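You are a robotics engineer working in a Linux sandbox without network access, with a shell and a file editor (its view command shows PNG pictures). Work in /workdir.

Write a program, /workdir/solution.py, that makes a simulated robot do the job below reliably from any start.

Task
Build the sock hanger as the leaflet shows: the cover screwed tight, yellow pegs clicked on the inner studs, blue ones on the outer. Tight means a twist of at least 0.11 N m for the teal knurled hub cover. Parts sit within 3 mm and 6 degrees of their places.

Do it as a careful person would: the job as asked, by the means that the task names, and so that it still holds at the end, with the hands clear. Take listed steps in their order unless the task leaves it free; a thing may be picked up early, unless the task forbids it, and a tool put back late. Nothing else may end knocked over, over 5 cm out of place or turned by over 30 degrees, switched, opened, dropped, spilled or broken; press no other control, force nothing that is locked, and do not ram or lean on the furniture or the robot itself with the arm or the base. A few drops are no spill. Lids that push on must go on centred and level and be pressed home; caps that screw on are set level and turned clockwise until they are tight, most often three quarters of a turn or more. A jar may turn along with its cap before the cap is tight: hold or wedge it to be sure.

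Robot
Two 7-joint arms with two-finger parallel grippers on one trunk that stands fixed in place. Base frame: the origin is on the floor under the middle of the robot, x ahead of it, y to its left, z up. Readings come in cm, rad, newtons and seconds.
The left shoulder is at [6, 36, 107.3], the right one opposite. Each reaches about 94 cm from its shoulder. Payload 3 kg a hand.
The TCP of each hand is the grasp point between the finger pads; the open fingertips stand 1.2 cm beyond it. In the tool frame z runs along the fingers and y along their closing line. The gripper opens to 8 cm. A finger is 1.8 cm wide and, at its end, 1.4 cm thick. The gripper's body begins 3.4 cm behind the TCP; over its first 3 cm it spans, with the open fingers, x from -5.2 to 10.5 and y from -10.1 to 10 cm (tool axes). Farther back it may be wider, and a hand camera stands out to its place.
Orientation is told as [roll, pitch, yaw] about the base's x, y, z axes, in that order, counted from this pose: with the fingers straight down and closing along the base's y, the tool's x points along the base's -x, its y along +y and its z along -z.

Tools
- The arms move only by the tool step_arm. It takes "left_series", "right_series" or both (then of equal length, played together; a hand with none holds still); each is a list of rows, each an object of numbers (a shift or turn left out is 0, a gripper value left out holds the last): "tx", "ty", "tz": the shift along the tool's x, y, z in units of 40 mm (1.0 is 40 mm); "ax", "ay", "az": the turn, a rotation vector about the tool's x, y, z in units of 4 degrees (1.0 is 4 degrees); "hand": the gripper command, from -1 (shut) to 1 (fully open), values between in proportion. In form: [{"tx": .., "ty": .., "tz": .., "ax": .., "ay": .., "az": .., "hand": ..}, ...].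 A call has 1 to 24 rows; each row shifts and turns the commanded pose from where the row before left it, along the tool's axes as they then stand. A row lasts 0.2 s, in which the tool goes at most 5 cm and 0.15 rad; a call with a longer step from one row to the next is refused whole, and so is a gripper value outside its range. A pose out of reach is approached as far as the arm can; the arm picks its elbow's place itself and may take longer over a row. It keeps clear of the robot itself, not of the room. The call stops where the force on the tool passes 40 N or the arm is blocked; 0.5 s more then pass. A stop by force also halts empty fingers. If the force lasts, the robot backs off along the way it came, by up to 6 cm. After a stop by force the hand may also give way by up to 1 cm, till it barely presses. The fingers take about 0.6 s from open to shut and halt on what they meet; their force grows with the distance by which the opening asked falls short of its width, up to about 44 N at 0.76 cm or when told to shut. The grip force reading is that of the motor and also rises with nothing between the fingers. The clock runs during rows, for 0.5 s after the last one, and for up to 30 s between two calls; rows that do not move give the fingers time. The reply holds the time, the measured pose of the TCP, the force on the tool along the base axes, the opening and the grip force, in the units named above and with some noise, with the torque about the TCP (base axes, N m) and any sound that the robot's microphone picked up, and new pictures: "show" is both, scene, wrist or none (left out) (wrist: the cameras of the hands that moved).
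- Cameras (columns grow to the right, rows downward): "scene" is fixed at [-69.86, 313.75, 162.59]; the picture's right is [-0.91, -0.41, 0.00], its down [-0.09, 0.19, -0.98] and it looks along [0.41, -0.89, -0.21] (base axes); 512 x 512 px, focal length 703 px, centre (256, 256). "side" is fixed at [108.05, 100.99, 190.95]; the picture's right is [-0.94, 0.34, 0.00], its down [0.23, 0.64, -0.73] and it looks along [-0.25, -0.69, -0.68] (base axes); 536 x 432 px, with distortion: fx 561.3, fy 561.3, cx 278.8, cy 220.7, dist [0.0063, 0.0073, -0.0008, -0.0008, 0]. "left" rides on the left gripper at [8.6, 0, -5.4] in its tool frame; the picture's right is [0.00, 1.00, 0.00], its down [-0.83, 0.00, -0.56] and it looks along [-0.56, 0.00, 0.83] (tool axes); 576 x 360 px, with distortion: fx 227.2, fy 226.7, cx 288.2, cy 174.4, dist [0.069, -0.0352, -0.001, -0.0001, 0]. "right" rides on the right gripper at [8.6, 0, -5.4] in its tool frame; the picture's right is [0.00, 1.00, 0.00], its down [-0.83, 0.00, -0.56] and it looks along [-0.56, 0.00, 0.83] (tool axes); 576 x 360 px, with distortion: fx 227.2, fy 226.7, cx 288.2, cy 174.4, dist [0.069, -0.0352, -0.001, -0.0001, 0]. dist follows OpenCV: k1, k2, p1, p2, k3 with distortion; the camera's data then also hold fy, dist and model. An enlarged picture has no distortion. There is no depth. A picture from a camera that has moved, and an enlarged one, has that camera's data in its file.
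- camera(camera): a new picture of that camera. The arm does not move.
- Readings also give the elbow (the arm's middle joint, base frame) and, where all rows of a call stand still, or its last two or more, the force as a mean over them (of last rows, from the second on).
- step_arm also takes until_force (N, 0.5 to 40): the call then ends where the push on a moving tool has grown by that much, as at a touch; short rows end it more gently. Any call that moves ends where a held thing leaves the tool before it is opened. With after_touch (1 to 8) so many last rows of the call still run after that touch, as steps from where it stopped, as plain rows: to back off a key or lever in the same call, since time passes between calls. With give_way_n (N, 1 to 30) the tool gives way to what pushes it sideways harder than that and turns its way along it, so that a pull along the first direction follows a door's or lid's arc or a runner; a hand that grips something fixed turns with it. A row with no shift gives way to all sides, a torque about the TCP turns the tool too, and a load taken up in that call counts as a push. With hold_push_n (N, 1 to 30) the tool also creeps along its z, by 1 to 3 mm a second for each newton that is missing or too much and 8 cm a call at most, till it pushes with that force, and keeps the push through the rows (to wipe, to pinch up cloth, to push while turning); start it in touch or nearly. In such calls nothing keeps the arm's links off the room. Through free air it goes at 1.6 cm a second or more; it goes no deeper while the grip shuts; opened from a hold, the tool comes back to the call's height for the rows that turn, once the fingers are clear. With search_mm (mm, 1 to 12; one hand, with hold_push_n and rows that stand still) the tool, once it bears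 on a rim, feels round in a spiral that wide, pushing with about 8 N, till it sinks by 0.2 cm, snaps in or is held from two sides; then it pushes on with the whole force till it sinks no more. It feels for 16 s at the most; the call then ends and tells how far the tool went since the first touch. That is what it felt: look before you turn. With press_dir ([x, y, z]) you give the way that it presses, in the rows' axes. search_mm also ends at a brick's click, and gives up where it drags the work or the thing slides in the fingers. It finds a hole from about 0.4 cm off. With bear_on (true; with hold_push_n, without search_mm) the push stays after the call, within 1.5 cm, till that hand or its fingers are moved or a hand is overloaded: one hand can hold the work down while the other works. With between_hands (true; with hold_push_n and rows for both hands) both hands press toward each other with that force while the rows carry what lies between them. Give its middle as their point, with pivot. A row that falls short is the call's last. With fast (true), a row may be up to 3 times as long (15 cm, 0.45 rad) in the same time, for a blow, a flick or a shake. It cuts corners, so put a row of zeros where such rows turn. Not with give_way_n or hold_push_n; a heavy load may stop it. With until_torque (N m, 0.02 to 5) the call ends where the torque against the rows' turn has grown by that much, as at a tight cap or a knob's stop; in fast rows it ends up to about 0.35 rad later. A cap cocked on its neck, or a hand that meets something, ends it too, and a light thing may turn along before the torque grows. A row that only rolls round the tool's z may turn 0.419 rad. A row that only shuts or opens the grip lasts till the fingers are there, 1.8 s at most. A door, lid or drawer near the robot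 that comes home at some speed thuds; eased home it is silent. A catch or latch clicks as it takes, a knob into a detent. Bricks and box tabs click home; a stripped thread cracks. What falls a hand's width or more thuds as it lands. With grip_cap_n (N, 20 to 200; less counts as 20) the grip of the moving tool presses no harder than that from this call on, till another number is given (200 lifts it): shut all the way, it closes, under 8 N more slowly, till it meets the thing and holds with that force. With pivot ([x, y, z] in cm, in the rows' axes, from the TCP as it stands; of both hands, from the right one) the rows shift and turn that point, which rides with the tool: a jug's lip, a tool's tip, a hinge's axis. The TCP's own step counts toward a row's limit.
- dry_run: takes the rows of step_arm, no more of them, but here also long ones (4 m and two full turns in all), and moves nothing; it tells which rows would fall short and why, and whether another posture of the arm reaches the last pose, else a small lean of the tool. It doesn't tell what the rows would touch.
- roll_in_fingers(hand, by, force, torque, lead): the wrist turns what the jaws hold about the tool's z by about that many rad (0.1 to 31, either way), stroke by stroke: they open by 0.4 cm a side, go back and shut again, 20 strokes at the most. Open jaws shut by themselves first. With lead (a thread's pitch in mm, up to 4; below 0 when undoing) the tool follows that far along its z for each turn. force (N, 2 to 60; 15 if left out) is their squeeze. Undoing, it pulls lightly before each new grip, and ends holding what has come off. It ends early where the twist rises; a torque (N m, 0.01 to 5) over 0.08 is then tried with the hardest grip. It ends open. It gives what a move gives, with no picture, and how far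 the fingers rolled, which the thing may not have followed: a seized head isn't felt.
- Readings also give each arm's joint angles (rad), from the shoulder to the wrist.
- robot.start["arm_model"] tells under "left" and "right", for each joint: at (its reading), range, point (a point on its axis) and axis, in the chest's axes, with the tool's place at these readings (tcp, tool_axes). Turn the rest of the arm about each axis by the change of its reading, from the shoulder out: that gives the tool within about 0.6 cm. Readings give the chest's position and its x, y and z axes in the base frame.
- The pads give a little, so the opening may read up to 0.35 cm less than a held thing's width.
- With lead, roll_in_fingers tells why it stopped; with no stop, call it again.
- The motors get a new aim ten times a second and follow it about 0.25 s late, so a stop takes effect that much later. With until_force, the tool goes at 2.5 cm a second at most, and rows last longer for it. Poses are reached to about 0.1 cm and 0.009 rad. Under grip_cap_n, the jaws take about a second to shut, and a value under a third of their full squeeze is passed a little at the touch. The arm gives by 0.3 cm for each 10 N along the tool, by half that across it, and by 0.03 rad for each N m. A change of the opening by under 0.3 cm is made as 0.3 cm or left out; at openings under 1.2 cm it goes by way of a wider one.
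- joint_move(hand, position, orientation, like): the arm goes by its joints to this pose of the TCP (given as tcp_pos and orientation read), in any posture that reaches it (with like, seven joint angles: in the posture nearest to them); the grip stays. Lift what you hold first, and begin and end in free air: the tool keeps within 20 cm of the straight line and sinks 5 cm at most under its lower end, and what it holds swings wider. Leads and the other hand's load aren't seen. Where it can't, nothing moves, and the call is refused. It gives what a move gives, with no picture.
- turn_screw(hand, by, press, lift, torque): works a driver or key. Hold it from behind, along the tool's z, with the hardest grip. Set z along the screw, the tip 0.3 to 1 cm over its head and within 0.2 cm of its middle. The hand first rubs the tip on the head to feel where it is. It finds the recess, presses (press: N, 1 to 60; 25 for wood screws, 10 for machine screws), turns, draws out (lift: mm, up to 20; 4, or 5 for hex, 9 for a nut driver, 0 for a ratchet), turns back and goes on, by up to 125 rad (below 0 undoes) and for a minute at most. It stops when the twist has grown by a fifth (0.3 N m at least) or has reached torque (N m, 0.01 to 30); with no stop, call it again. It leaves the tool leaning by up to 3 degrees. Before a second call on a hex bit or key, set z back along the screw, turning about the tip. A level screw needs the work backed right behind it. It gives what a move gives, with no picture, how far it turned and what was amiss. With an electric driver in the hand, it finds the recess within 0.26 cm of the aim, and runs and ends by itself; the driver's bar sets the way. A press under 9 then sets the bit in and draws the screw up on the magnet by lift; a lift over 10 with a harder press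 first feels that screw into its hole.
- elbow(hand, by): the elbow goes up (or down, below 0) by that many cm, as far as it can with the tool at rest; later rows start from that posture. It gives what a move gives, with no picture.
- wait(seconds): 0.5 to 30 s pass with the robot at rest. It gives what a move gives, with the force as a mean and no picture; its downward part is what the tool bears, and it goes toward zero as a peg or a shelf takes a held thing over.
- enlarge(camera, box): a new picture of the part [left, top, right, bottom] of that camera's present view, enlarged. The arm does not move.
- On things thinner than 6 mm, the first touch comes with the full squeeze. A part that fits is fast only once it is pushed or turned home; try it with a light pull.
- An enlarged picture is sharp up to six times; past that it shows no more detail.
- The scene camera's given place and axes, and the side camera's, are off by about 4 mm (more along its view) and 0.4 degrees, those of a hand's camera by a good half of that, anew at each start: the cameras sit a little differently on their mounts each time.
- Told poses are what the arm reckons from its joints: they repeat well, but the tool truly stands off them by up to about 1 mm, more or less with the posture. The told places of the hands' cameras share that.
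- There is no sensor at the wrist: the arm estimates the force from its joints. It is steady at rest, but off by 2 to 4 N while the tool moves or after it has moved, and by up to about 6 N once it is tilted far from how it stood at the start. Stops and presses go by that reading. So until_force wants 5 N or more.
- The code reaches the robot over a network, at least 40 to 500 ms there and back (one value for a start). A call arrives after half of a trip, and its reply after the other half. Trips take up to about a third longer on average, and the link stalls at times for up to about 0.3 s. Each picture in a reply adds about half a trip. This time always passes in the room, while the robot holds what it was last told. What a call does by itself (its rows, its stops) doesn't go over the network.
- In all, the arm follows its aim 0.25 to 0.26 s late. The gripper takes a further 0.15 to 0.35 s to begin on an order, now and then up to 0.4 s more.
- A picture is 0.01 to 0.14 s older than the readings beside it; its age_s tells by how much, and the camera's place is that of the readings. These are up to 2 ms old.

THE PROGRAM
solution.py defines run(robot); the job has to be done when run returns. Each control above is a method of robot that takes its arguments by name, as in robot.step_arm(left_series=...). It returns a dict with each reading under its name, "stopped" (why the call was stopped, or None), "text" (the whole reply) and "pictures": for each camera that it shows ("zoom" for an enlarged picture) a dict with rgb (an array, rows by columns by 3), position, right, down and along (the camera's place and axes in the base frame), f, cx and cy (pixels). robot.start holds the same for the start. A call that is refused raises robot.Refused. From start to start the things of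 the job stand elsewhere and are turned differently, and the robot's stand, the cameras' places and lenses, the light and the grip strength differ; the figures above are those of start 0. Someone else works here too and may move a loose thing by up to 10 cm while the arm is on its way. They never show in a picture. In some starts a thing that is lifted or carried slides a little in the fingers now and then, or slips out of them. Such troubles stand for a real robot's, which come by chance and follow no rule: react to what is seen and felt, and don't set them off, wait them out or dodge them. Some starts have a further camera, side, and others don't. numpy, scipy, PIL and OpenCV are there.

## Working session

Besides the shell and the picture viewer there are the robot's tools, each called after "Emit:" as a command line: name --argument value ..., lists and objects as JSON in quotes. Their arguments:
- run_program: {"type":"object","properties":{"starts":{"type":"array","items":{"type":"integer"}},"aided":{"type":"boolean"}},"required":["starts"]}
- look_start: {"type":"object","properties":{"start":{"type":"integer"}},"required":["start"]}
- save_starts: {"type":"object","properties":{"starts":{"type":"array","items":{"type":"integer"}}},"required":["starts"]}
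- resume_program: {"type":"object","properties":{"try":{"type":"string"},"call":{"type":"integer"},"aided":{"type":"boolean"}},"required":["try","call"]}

Start 0 reads:
t: 0.0
left_tcp_pos: [50.66, 14.1, 102.24]
left_orientation: [0.0, 0.0, 0.002]
left_force: [0.0, 0.0, 0.0]
left_moment: [0.0, 0.0, 0.0]
left_grip_width: 8.0
left_gripper_force: 0.1
left_joint angles: [0.365, -0.091, 0.091, 2.309, 0.01, 0.923, 0.45]
left_elbow: [10.67, 33.4, 139.51]
right_tcp_pos: [33.36, -67.84, 102.6]
right_orientation: [0.0, 0.0, 0.0]
right_force: [0.0, 0.0, 0.0]
right_moment: [0.0, 0.0, 0.0]
right_grip_width: 8.0
right_gripper_force: 0.0
right_joint angles: [-0.867, -0.33, 0.007, 2.548, 0.003, 0.923, -0.862]
right_elbow: [4.5, -34.1, 139.9]
chest position: [0.0, -0.01, 107.3]
chest axes: [[1.0, 0.0, 0.0], [0.0, 1.0, 0.0], [0.0, 0.0, 1.0]]
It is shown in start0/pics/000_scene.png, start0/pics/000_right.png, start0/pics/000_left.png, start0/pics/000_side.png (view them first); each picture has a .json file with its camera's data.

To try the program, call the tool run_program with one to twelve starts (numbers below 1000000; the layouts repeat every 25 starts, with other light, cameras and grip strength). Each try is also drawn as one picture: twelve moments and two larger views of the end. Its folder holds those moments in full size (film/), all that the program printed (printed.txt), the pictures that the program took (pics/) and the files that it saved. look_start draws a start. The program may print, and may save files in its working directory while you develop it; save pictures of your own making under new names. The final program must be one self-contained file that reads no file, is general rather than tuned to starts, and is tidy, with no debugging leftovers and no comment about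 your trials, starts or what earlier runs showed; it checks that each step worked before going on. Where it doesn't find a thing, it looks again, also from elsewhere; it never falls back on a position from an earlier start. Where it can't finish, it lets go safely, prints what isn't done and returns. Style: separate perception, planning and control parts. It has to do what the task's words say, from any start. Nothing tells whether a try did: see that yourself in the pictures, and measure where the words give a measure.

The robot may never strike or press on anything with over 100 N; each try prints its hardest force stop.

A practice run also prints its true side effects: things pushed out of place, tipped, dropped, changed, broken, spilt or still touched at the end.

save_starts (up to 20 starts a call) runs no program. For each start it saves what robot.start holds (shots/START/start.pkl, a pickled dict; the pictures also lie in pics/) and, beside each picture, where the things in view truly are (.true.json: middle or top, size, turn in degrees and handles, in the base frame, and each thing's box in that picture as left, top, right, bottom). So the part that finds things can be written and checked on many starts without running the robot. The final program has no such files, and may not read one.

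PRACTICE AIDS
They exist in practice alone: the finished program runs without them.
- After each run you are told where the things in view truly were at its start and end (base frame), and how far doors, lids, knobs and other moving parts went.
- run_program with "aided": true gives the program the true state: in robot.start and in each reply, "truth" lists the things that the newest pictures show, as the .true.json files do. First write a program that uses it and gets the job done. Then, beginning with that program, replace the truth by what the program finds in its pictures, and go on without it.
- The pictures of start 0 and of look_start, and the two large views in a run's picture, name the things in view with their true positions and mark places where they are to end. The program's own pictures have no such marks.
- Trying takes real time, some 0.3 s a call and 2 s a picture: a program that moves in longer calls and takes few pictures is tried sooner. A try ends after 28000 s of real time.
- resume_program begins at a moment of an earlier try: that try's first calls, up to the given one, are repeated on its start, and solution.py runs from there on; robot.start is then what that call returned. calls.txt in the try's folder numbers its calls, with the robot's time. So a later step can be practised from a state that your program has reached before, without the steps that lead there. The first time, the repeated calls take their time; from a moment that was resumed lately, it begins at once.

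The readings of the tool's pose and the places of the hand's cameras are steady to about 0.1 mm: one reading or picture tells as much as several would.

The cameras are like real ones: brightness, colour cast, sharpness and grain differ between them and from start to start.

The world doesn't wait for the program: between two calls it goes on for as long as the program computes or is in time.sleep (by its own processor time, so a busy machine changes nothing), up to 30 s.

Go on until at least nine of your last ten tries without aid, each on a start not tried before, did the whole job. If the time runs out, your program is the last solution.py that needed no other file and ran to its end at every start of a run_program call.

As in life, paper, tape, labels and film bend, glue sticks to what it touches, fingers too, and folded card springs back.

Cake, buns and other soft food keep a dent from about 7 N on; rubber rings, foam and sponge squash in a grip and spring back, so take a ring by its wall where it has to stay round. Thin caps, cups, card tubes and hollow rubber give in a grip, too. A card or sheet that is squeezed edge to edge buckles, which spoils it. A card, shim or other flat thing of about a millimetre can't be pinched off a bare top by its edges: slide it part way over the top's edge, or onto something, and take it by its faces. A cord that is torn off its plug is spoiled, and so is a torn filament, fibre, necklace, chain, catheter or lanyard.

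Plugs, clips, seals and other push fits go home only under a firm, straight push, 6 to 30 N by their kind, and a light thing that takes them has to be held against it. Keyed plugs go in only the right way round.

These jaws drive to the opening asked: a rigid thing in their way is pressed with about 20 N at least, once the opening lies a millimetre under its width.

```bash
cd /workdir; ls -laR . | head -60; nproc; free -g; python3 -c "import numpy, scipy, cv2, PIL; print(numpy.__version__, scipy.__version__, cv2.__version__, PIL.__version__)"; python3 --version
```

```text
.:
total 16
drwxr-xr-x  4 agent agent 4096 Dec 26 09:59 .
drwxr-xr-x 22 root  root  4096 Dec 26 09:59 ..
drwxr-xr-x  2 agent agent 4096 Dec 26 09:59 pics
drwxr-xr-x  3 agent agent 4096 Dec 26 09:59 start0

./pics:
total 8
drwxr-xr-x 2 agent agent 4096 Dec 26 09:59 .
drwxr-xr-x 4 agent agent 4096 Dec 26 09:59 ..

./start0:
total 12
drwxr-xr-x 3 agent agent 4096 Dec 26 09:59 .
drwxr-xr-x 4 agent agent 4096 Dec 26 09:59 ..
drwxr-xr-x 2 agent agent 4096 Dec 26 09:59 pics

./start0/pics:
total 1352
drwxr-xr-x 2 agent agent   4096 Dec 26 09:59 .
drwxr-xr-x 3 agent agent   4096 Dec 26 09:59 ..
-rw-r--r-- 1 agent agent    270 Jan  1  1970 000_left.json
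-rw-r--r-- 1 agent agent 288511 Jan  1  1970 000_left.png
-rw-r--r-- 1 agent agent    270 Jan  1  1970 000_right.json
-rw-r--r-- 1 agent agent 250040 Jan  1  1970 000_right.png
-rw-r--r-- 1 agent agent    198 Jan  1  1970 000_scene.json
-rw-r--r-- 1 agent agent 421685 Jan  1  1970 000_scene.png
-rw-r--r-- 1 agent agent    276 Jan  1  1970 000_side.json
-rw-r--r-- 1 agent agent 390472 Jan  1  1970 000_side.png
2
               total        used        free      shared  buff/cache   available
Mem:               3           0           3           0           0           3
Swap:              0           0           0
2.3.5 1.16.1 4.12.0 12.3.0
Python 3.13.15
```

View /workdir/start0/pics/000_scene.png

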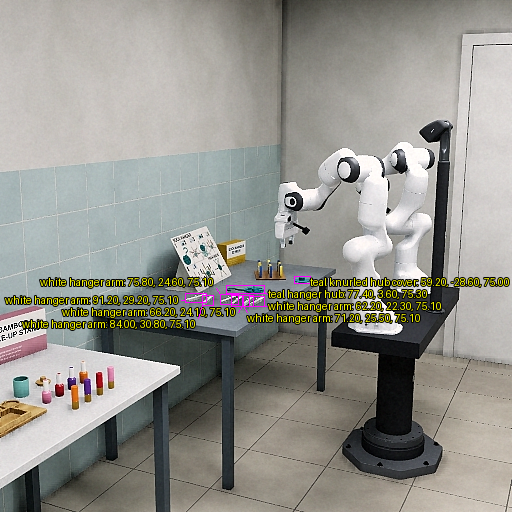

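View /workdir/start0/pics/000_right.png

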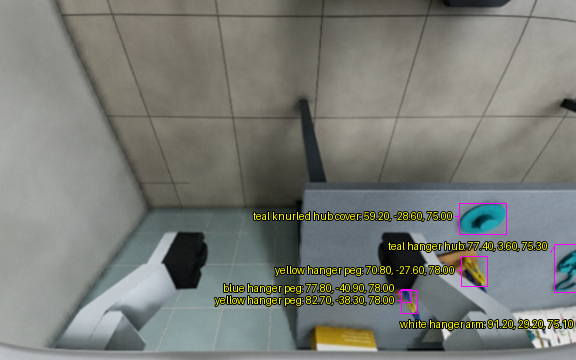

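View /workdir/start0/pics/000_left.png

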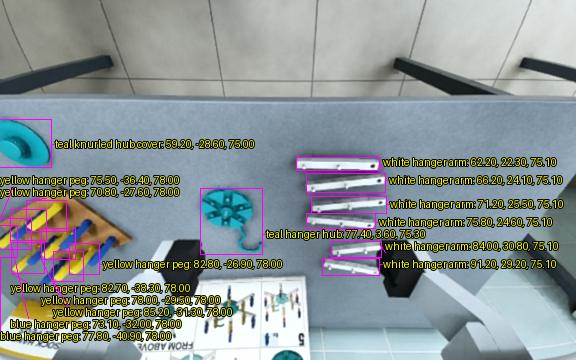

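View /workdir/start0/pics/000_side.png

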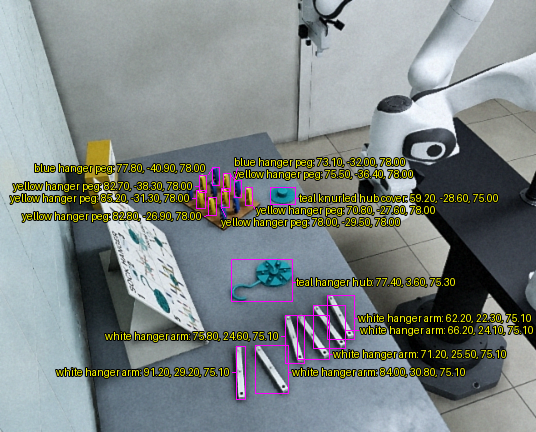

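Emit:
save_starts --starts '[0,1,2,3,4,5,6,7,8,9,10,11]'

```text
shots/0: start.pkl, pics/000_scene.true.json, pics/000_right.true.json, pics/000_left.true.json, pics/000_side.true.json
shots/1: start.pkl, pics/000_scene.true.json, pics/000_right.true.json, pics/000_left.true.json, pics/000_side.true.json
shots/2: start.pkl, pics/000_scene.true.json, pics/000_right.true.json, pics/000_left.true.json, pics/000_side.true.json
shots/3: start.pkl, pics/000_scene.true.json, pics/000_right.true.json, pics/000_left.true.json, pics/000_side.true.json
shots/4: start.pkl, pics/000_scene.true.json, pics/000_right.true.json, pics/000_left.true.json, pics/000_side.true.json
shots/5: start.pkl, pics/000_scene.true.json, pics/000_right.true.json, pics/000_left.true.json, pics/000_side.true.json
shots/6: start.pkl, pics/000_scene.true.json, pics/000_right.true.json, pics/000_left.true.json, pics/000_side.true.json
shots/7: start.pkl, pics/000_scene.true.json, pics/000_right.true.json, pics/000_left.true.json, pics/000_side.true.json
shots/8: start.pkl, pics/000_scene.true.json, pics/000_right.true.json, pics/000_left.true.json, pics/000_side.true.json
shots/9: start.pkl, pics/000_scene.true.json, pics/000_right.true.json, pics/000_left.true.json, pics/000_side.true.json
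shots/10: start.pkl, pics/000_scene.true.json, pics/000_right.true.json, pics/000_left.true.json, pics/000_side.true.json
shots/11: start.pkl, pics/000_scene.true.json, pics/000_right.true.json, pics/000_left.true.json, pics/000_side.true.json
```

```bash
cd /workdir; cat start0/pics/*.json; ls -R shots | head -40
```

```text
{"position": [42.0, 14.01, 107.64], "right": [-0.0008, 1.0, 0.0003], "down": [0.8267, 0.0005, 0.5625], "along": [0.5625, 0.0008, -0.8267], "f": 227.2, "cx": 288.2, "cy": 174.4, "fy": 226.7, "dist": [0.069, -0.0352, -0.001, -0.0001, 0], "model": "radial", "age_s": 0.029}{"position": [24.77, -67.75, 108.08], "right": [0.0006, 1.0, 0.0008], "down": [0.8266, -0.001, 0.5627], "along": [0.5627, 0.0004, -0.8266], "f": 227.2, "cx": 288.2, "cy": 174.4, "fy": 226.7, "dist": [0.069, -0.0352, -0.001, -0.0001, 0], "model": "radial", "age_s": 0.03}{"position": [-69.86, 313.75, 162.59], "right": [-0.9101, -0.4145, 0.0], "down": [-0.0861, 0.189, -0.9782], "along": [0.4055, -0.8902, -0.2077], "f": 703.4, "cx": 256.0, "cy": 256.0, "age_s": 0.046}{"position": [108.05, 100.99, 190.95], "right": [-0.9397, 0.3421, 0.0], "down": [0.2327, 0.6392, -0.733], "along": [-0.2508, -0.6888, -0.6802], "f": 561.3, "cx": 278.8, "cy": 220.7, "fy": 561.3, "dist": [0.0063, 0.0073, -0.0008, -0.0008, 0], "model": "radial", "age_s": 0.048}shots:
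0
1
10
11
2
3
4
5
6
7
8
9

shots/0:
pics
start.pkl

shots/0/pics:
000_left.json
000_left.png
000_left.true.json
000_right.json
000_right.png
000_right.true.json
000_scene.json
000_scene.png
000_scene.true.json
000_side.json
000_side.png
000_side.true.json

shots/1:
pics
start.pkl

shots/1/pics:
000_left.json
000_left.png
000_left.true.json
```

```bash
cd /workdir; cat shots/0/pics/000_side.true.json | head -c 9000; echo; python3 -c "
import pickle, pprint
s=pickle.load(open('shots/0/start.pkl','rb'))
for k,v in s.items():
    if k=='pictures':
        for c,p in v.items(): print(c,{a:(b if a!='rgb' else b.shape) for a,b in p.items()})
    else: print(k, repr(v))
"
```

```text
{"time_s": 0.0, "things": [{"name": "teal hanger hub", "centre": [77.4, 3.6, 75.3], "size": [10.0, 19.2, 3.0], "yaw": -72.0, "tilt": 0, "foot_top_z": [73.8, 76.8], "box": [231, 259, 292, 301]}, {"name": "white hanger arm", "centre": [62.2, 22.3, 75.1], "size": [13.6, 1.4, 2.3], "yaw": -91.0, "tilt": 0, "foot_top_z": [74.0, 76.3], "box": [327, 295, 354, 339]}, {"name": "white hanger arm", "centre": [66.2, 24.1, 75.1], "size": [13.6, 1.4, 2.3], "yaw": -82.0, "tilt": 0, "foot_top_z": [74.0, 76.3], "box": [313, 305, 345, 348]}, {"name": "white hanger arm", "centre": [71.2, 25.5, 75.1], "size": [13.6, 1.4, 2.3], "yaw": -82.0, "tilt": 0, "foot_top_z": [74.0, 76.3], "box": [297, 315, 329, 359]}, {"name": "white hanger arm", "centre": [75.8, 24.6, 75.1], "size": [13.6, 1.4, 2.3], "yaw": -97.0, "tilt": 0, "foot_top_z": [74.0, 76.3], "box": [285, 315, 304, 363]}, {"name": "white hanger arm", "centre": [91.2, 29.2, 75.1], "size": [13.6, 1.4, 2.3], "yaw": -103.0, "tilt": 0, "foot_top_z": [74.0, 76.3], "box": [236, 346, 245, 399]}, {"name": "white hanger arm", "centre": [84.0, 30.8, 75.1], "size": [13.6, 1.4,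 2.3], "yaw": -79.0, "tilt": 0, "foot_top_z": [74.0, 76.3], "box": [255, 345, 288, 393]}, {"name": "teal knurled hub cover", "centre": [59.2, -28.6, 75.0], "size": [8.4, 8.0, 2.1], "yaw": -84.0, "tilt": 0, "foot_top_z": [74.0, 76.1], "box": [270, 187, 295, 204]}, {"name": "yellow hanger peg", "centre": [70.8, -27.6, 78.0], "size": [2.1, 1.3, 6.4], "yaw": -62.0, "tilt": 0, "foot_top_z": [74.8, 81.2], "box": [245, 187, 252, 205]}, {"name": "yellow hanger peg", "centre": [82.7, -38.3, 78.0], "size": [2.1, 1.3, 6.4], "yaw": -62.0, "tilt": 0, "foot_top_z": [74.8, 81.2], "box": [199, 175, 206, 192]}, {"name": "yellow hanger peg", "centre": [75.5, -36.4, 78.0], "size": [2.1, 1.3, 6.4], "yaw": -62.0, "tilt": 0, "foot_top_z": [74.8, 81.2], "box": [223, 173, 230, 191]}, {"name": "yellow hanger peg", "centre": [78.0, -29.5, 78.0], "size": [2.1, 1.3, 6.4], "yaw": -62.0, "tilt": 0, "foot_top_z": [74.8, 81.2], "box": [221, 188, 229, 207]}, {"name": "yellow hanger peg", "centre": [82.8, -26.9, 78.0], "size": [2.1, 1.3, 6.4], "yaw": -62.0, "tilt": 0, "foot_top_z": [74.8, 81.2], "box": [208, 197, 216, 215]}, {"name": "yellow hanger peg", "centre": [85.2, -31.3, 78.0], "size": [2.1, 1.3, 6.4], "yaw": -62.0, "tilt": 0, "foot_top_z": [74.8, 81.2], "box": [196, 190, 205, 208]}, {"name": "blue hanger peg", "centre": [73.1, -32.0, 78.0], "size": [2.1, 1.3, 6.4], "yaw": -62.0, "tilt": 0, "foot_top_z": [74.8, 81.2], "box": [234, 180, 241, 197]}, {"name": "blue hanger peg", "centre": [77.8, -40.9, 78.0], "size": [2.1, 1.3, 6.4], "yaw": -62.0, "tilt": 0, "foot_top_z": [74.8, 81.2], "box": [212, 167, 219, 185]}]}
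stopped None
text 't: 0.0\nleft_tcp_pos: [50.66, 14.1, 102.24]\nleft_orientation: [0.0, 0.0, 0.002]\nleft_force: [0.0, 0.0, 0.0]\nleft_moment: [0.0, 0.0, 0.0]\nleft_grip_width: 8.0\nleft_gripper_force: 0.1\nleft_joint angles: [0.365, -0.091, 0.091, 2.309, 0.01, 0.923, 0.45]\nleft_elbow: [10.67, 33.4, 139.51]\nright_tcp_pos: [33.36, -67.84, 102.6]\nright_orientation: [0.0, 0.0, 0.0]\nright_force: [0.0, 0.0, 0.0]\nright_moment: [0.0, 0.0, 0.0]\nright_grip_width: 8.0\nright_gripper_force: 0.0\nright_joint angles: [-0.867, -0.33, 0.007, 2.548, 0.003, 0.923, -0.862]\nright_elbow: [4.5, -34.1, 139.9]\nchest position: [0.0, -0.01, 107.3]\nchest axes: [[1.0, 0.0, 0.0], [0.0, 1.0, 0.0], [0.0, 0.0, 1.0]]'
t 0.0
left_tcp_pos [50.66, 14.1, 102.24]
left_orientation [0.0, 0.0, 0.002]
left_force [0.0, 0.0, 0.0]
left_moment [0.0, 0.0, 0.0]
left_grip_width 8.0
left_gripper_force 0.1
left_joint angles [0.365, -0.091, 0.091, 2.309, 0.01, 0.923, 0.45]
left_elbow [10.67, 33.4, 139.51]
right_tcp_pos [33.36, -67.84, 102.6]
right_orientation [0.0, 0.0, 0.0]
right_force [0.0, 0.0, 0.0]
right_moment [0.0, 0.0, 0.0]
right_grip_width 8.0
right_gripper_force 0.0
right_joint angles [-0.867, -0.33, 0.007, 2.548, 0.003, 0.923, -0.862]
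right_elbow [4.5, -34.1, 139.9]
chest position [0.0, -0.01, 107.3]
chest axes [[1.0, 0.0, 0.0], [0.0, 1.0, 0.0], [0.0, 0.0, 1.0]]
scene {'position': array([-69.86, 313.75, 162.59]), 'right': array([-0.9101, -0.4145,  0.    ]), 'down': array([-0.0861,  0.189 , -0.9782]), 'along': array([ 0.4055, -0.8902, -0.2077]), 'f': 703.4, 'cx': 256.0, 'cy': 256.0, 'age_s': 0.046, 'rgb': (512, 512, 3)}
right {'position': array([ 24.77, -67.75, 108.08]), 'right': array([6.e-04, 1.e+00, 8.e-04]), 'down': array([ 0.8266, -0.001 ,  0.5627]), 'along': array([ 5.627e-01,  4.000e-04, -8.266e-01]), 'f': 227.2, 'cx': 288.2, 'cy': 174.4, 'fy': 226.7, 'dist': array([ 0.069 , -0.0352, -0.001 , -0.0001,  0.    ]), 'model': 'radial', 'age_s': 0.03, 'rgb': (360, 576, 3)}
left {'position': array([ 42.  ,  14.01, 107.64]), 'right': array([-8.e-04,  1.e+00,  3.e-04]), 'down': array([8.267e-01, 5.000e-04, 5.625e-01]), 'along': array([ 5.625e-01,  8.000e-04, -8.267e-01]), 'f': 227.2, 'cx': 288.2, 'cy': 174.4, 'fy': 226.7, 'dist': array([ 0.069 , -0.0352, -0.001 , -0.0001,  0.    ]), 'model': 'radial', 'age_s': 0.029, 'rgb': (360, 576, 3)}
side {'position': array([108.05, 100.99, 190.95]), 'right': array([-0.9397,  0.3421,  0.    ]), 'down': array([ 0.2327,  0.6392, -0.733 ]), 'along': array([-0.2508, -0.6888, -0.6802]), 'f': 561.3, 'cx': 278.8, 'cy': 220.7, 'fy': 561.3, 'dist': array([ 0.0063,  0.0073, -0.0008, -0.0008,  0.    ]), 'model': 'radial', 'age_s': 0.048, 'rgb': (432, 536, 3)}
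arm_model {'left': {'at': [0.36495, -0.09111, 0.09023, 2.30907, 0.01047, 0.9231, 0.44977], 'range': [[-2.86234, 2.86234], [-1.72788, 1.72788], [-2.86234, 2.86234], [0.10472, 3.03687], [-2.86234, 2.86234], [-0.57596, 3.12414], [-3.64774, 2.07694]], 'point': [[6.0, 36.0, 0.0], [6.0, 36.0, 0.0], [3.31, 37.03, 31.47], [10.69, 33.41, 32.22], [42.73, 17.89, 15.64], [42.73, 17.89, 15.64], [50.67, 14.07, 4.94]], 'axis': [[0.0, 0.0, -1.0], [0.357, 0.9341, 0.0], [0.085, -0.0325, -0.9958], [0.4393, 0.8983, 0.0082], [-0.7187, 0.346, 0.6032], [0.4337, 0.9011, -0.0001], [-0.0002, 0.0002, 1.0]], 'slides': [False, False, False, False, False, False, False], 'tcp': [50.67, 14.07, -5.06], 'tool_axes': [[-1.0, -0.0011, -0.0002], [-0.0011, 1.0, -0.0002], [0.0002, -0.0002, -1.0]]}, 'right': {'at': [-0.86795, -0.33022, 0.00663, 2.54836, 0.00314, 0.92328, -0.86307], 'range': [[-2.86234, 2.86234], [-1.72788, 1.72788], [-2.86234, 2.86234], [0.10472, 3.03687], [-2.86234, 2.86234], [-0.57596, 3.12414], [-3.64774, 2.07694]], 'point': [[6.0, -36.0, 0.0], [6.0, -36.0, 0.0], [-0.62, -28.18, 29.89], [4.46, -34.1, 32.57], [27.62, -61.15, 15.99], [27.62, -61.15, 15.99], [33.34, -67.84, 5.29]], 'axis': [[0.0, 0.0, 1.0], [0.763, 0.6464, 0.0], [-0.2096, 0.2474, 0.946], [0.7589, 0.6512, -0.0021], [0.5184, -0.6062, -0.6031], [0.7602, 0.6497, 0.0004], [0.0004, 0.0002, -1.0]], 'slides': [False, False, False, False, False, False, False], 'tcp': [33.35, -67.83, -4.71], 'tool_axes': [[-1.0, 0.0005, -0.0004], [0.0005, 1.0, 0.0002], [0.0004, 0.0002, -1.0]]}}
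```

```bash
cd /workdir; python3 -c "
import pickle, numpy as np, cv2
ims=[]
for i in range(12):
    s=pickle.load(open(f'shots/{i}/start.pkl','rb'))
    print(i, list(s['pictures']), s['left_tcp_pos'], s['left_orientation'], s['right_tcp_pos'], s['right_orientation'], s['chest position'], s['chest axes'])
    ims.append(np.hstack([s['pictures']['right']['rgb'],s['pictures']['left']['rgb']]))
cv2.imwrite('m0.png', np.vstack(ims[:4])[...,::-1])
cv2.imwrite('m1.png', np.vstack(ims[4:8])[...,::-1])
cv2.imwrite('m2.png', np.vstack(ims[8:])[...,::-1])
"; cat shots/0/pics/000_left.true.json | head -c 300
```

```text
0 ['scene', 'right', 'left', 'side'] [50.66, 14.1, 102.24] [0.0, 0.0, 0.002] [33.36, -67.84, 102.6] [0.0, 0.0, 0.0] [0.0, -0.01, 107.3] [[1.0, 0.0, 0.0], [0.0, 1.0, 0.0], [0.0, 0.0, 1.0]]
1 ['scene', 'right', 'left', 'side'] [49.33, 14.94, 105.99] [0.0, 0.0, 0.0] [53.22, -26.7, 99.58] [0.0, 0.0, 0.0] [0.01, -0.0, 107.28] [[1.0, -0.0004, 0.0], [0.0004, 1.0, 0.0], [0.0, 0.0, 1.0]]
2 ['scene', 'right', 'left', 'side'] [54.95, 10.13, 100.99] [0.0, 0.0, -0.002] [33.11, -68.06, 100.76] [0.0, 0.0, 0.0] [-0.01, 0.0, 107.29] [[1.0, -0.0004, 0.0], [0.0004, 1.0, 0.0], [0.0, 0.0, 1.0]]
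3 ['scene', 'right', 'left', 'side'] [55.18, 15.63, 107.09] [0.0, 0.0, 0.0] [64.07, -27.56, 98.07] [0.0, 0.0, -0.002] [-0.0, -0.02, 107.29] [[1.0, -0.0004, 0.0], [0.0004, 1.0, 0.0], [0.0, 0.0, 1.0]]
4 ['scene', 'right', 'left', 'side'] [52.31, 16.62, 98.3] [0.0, 0.002, 0.002] [53.6, -31.8, 102.38] [0.0, 0.0, 0.0] [-0.01, -0.0, 107.3] [[1.0, 0.0, 0.0], [0.0, 1.0, 0.0], [0.0, 0.0, 1.0]]
5 ['scene', 'right', 'left', 'side'] [63.04, 23.53, 100.0] [0.0, 0.0, 0.0] [57.86, -23.24, 101.01] [0.0, 0.0, 0.0] [0.02, 0.0, 107.3] [[1.0, -0.0004, 0.0], [0.0004, 1.0, 0.0], [0.0, 0.0, 1.0]]
6 ['scene', 'right', 'left', 'side'] [59.71, 10.92, 108.43] [0.0, 0.0, 0.0] [46.74, -26.09, 107.24] [0.0, 0.0, 0.0] [-0.01, 0.02, 107.3] [[1.0, 0.0, 0.0], [0.0, 1.0, 0.0], [0.0, 0.0, 1.0]]
7 ['scene', 'right', 'left', 'side'] [58.85, 17.92, 98.42] [0.0, 0.0, 0.0] [49.49, -27.05, 103.48] [0.0, 0.0, -0.002] [0.01, 0.0, 107.3] [[1.0, -0.0004, 0.0], [0.0004, 1.0, 0.0], [0.0, 0.0, 1.0]]
8 ['scene', 'right', 'left', 'side'] [58.91, 13.07, 100.74] [0.0, 0.0, 0.0] [57.09, -32.47, 102.49] [0.0, 0.0, -0.002] [-0.02, 0.01, 107.3] [[1.0, -0.0004, 0.0], [0.0004, 1.0, 0.0], [0.0, 0.0, 1.0]]
9 ['scene', 'right', 'left', 'side'] [47.81, 19.29, 100.91] [0.0, 0.0, -0.002] [57.12, -24.18, 105.34] [0.0, 0.0, 0.0] [0.02, -0.01, 107.31] [[1.0, -0.0004, 0.0], [0.0004, 1.0, 0.0], [0.0, 0.0, 1.0]]
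10 ['scene', 'right', 'left', 'side'] [59.45, 14.43, 104.79] [0.0, 0.0, 0.0] [33.27, -67.91, 102.54] [0.0, 0.0, 0.0] [-0.0, 0.0, 107.31] [[1.0, -0.0004, 0.0], [0.0004, 1.0, 0.0], [0.0, 0.0, 1.0]]
11 ['scene', 'right', 'left', 'side'] [60.96, 17.93, 102.25] [0.0, 0.0, 0.0] [46.84, -27.3, 102.61] [0.0, 0.0, 0.0] [-0.01, -0.0, 107.3] [[1.0, 0.0, 0.0], [0.0, 1.0, 0.0], [0.0, 0.0, 1.0]]
{"time_s": 0.0, "things": [{"name": "teal hanger hub", "centre": [77.4, 3.6, 75.3], "size": [10.0, 19.2, 3.0], "yaw": -72.0, "tilt": 0, "foot_top_z": [73.8, 76.8], "box": [200, 188, 262, 254]}, {"name": "white hanger arm", "centre": [62.2, 22.3, 75.1], "size": [13.6, 1.4, 2.3], "yaw": -91.0, "tilt":
```

View /workdir/m0.png

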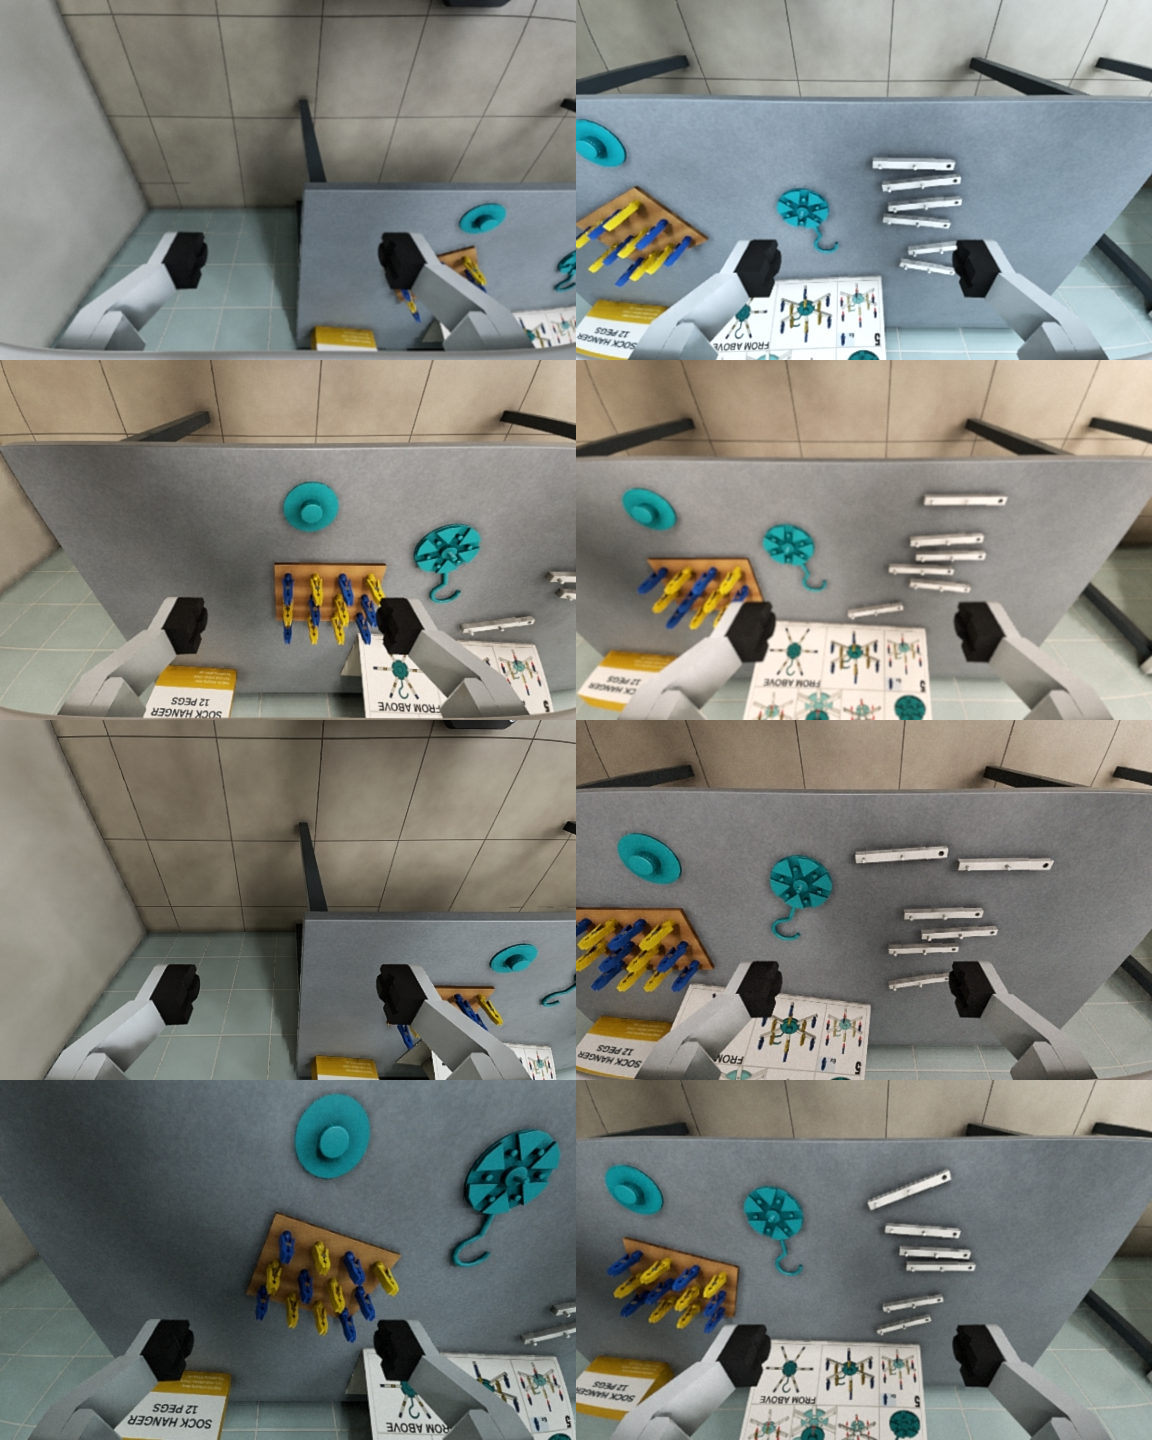

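View /workdir/m1.png

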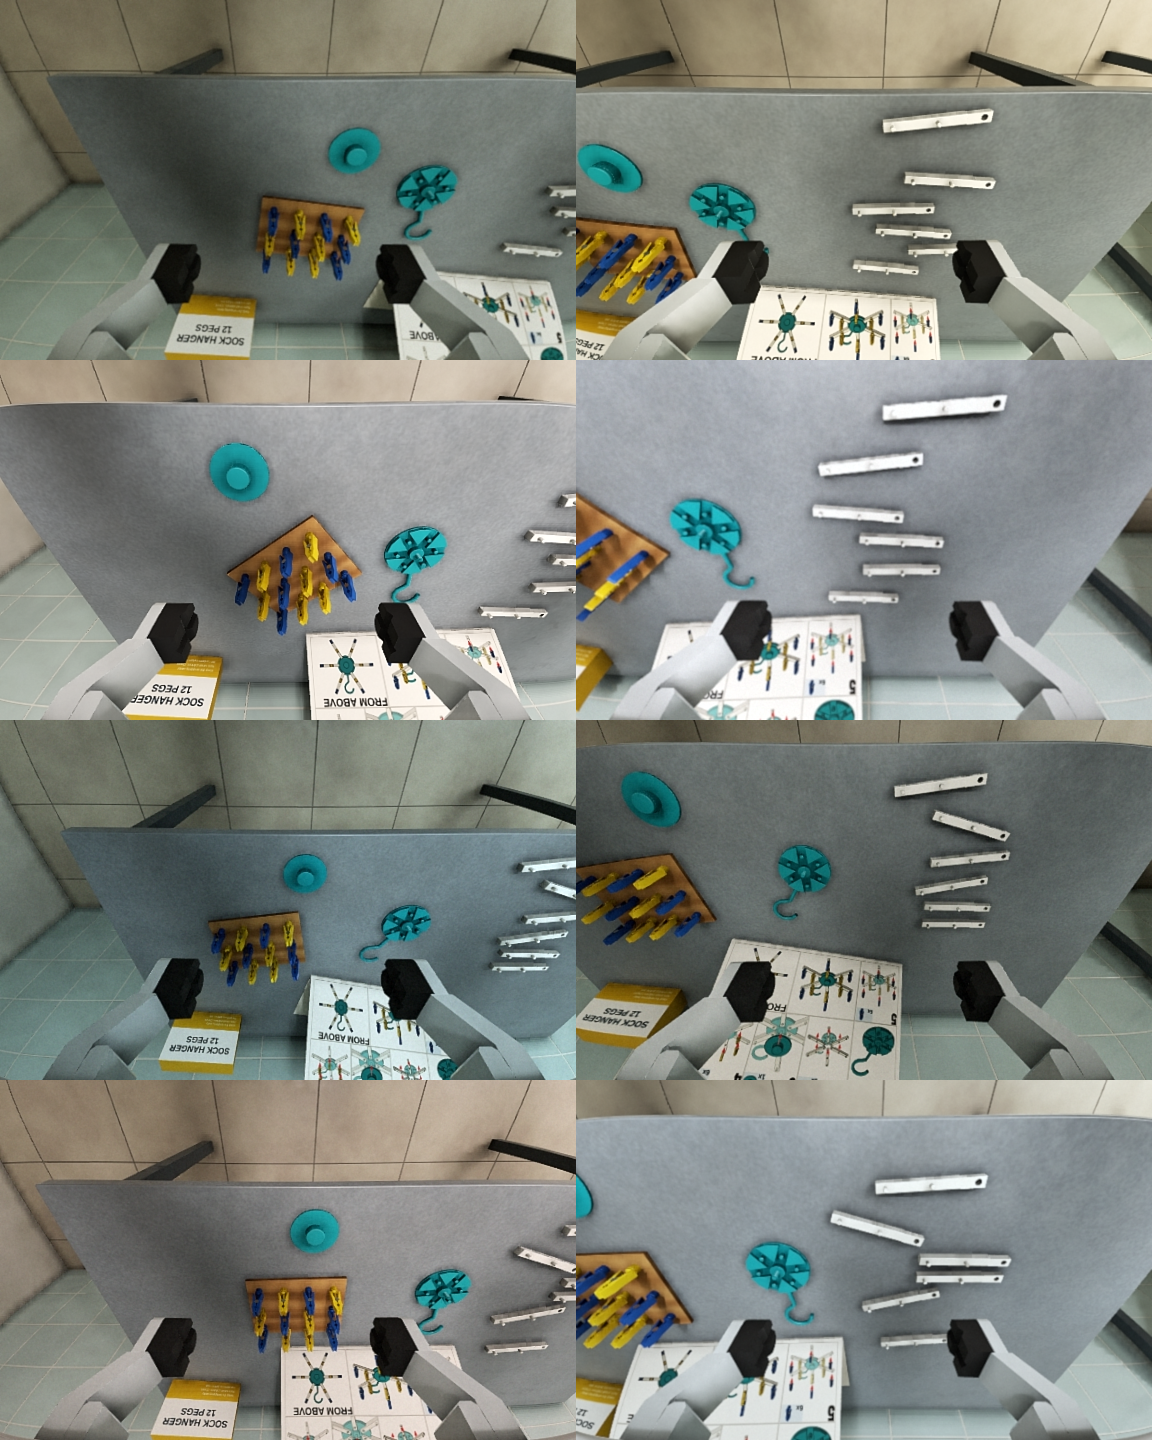

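Emit:
save_starts --starts '[12,13,14,15,16,17,18,19,20,21,22,23,24]'

```text
shots/12: start.pkl, pics/000_scene.true.json, pics/000_right.true.json, pics/000_left.true.json, pics/000_side.true.json
shots/13: start.pkl, pics/000_scene.true.json, pics/000_right.true.json, pics/000_left.true.json, pics/000_side.true.json
shots/14: start.pkl, pics/000_scene.true.json, pics/000_right.true.json, pics/000_left.true.json, pics/000_side.true.json
shots/15: start.pkl, pics/000_scene.true.json, pics/000_right.true.json, pics/000_left.true.json, pics/000_side.true.json
shots/16: start.pkl, pics/000_scene.true.json, pics/000_right.true.json, pics/000_left.true.json, pics/000_side.true.json
shots/17: start.pkl, pics/000_scene.true.json, pics/000_right.true.json, pics/000_left.true.json, pics/000_side.true.json
shots/18: start.pkl, pics/000_scene.true.json, pics/000_right.true.json, pics/000_left.true.json, pics/000_side.true.json
shots/19: start.pkl, pics/000_scene.true.json, pics/000_right.true.json, pics/000_left.true.json, pics/000_side.true.json
shots/20: start.pkl, pics/000_scene.true.json, pics/000_right.true.json, pics/000_left.true.json, pics/000_side.true.json
shots/21: start.pkl, pics/000_scene.true.json, pics/000_right.true.json, pics/000_left.true.json, pics/000_side.true.json
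shots/22: start.pkl, pics/000_scene.true.json, pics/000_right.true.json, pics/000_left.true.json, pics/000_side.true.json
shots/23: start.pkl, pics/000_scene.true.json, pics/000_right.true.json, pics/000_left.true.json, pics/000_side.true.json
shots/24: start.pkl, pics/000_scene.true.json, pics/000_right.true.json, pics/000_left.true.json, pics/000_side.true.json
```

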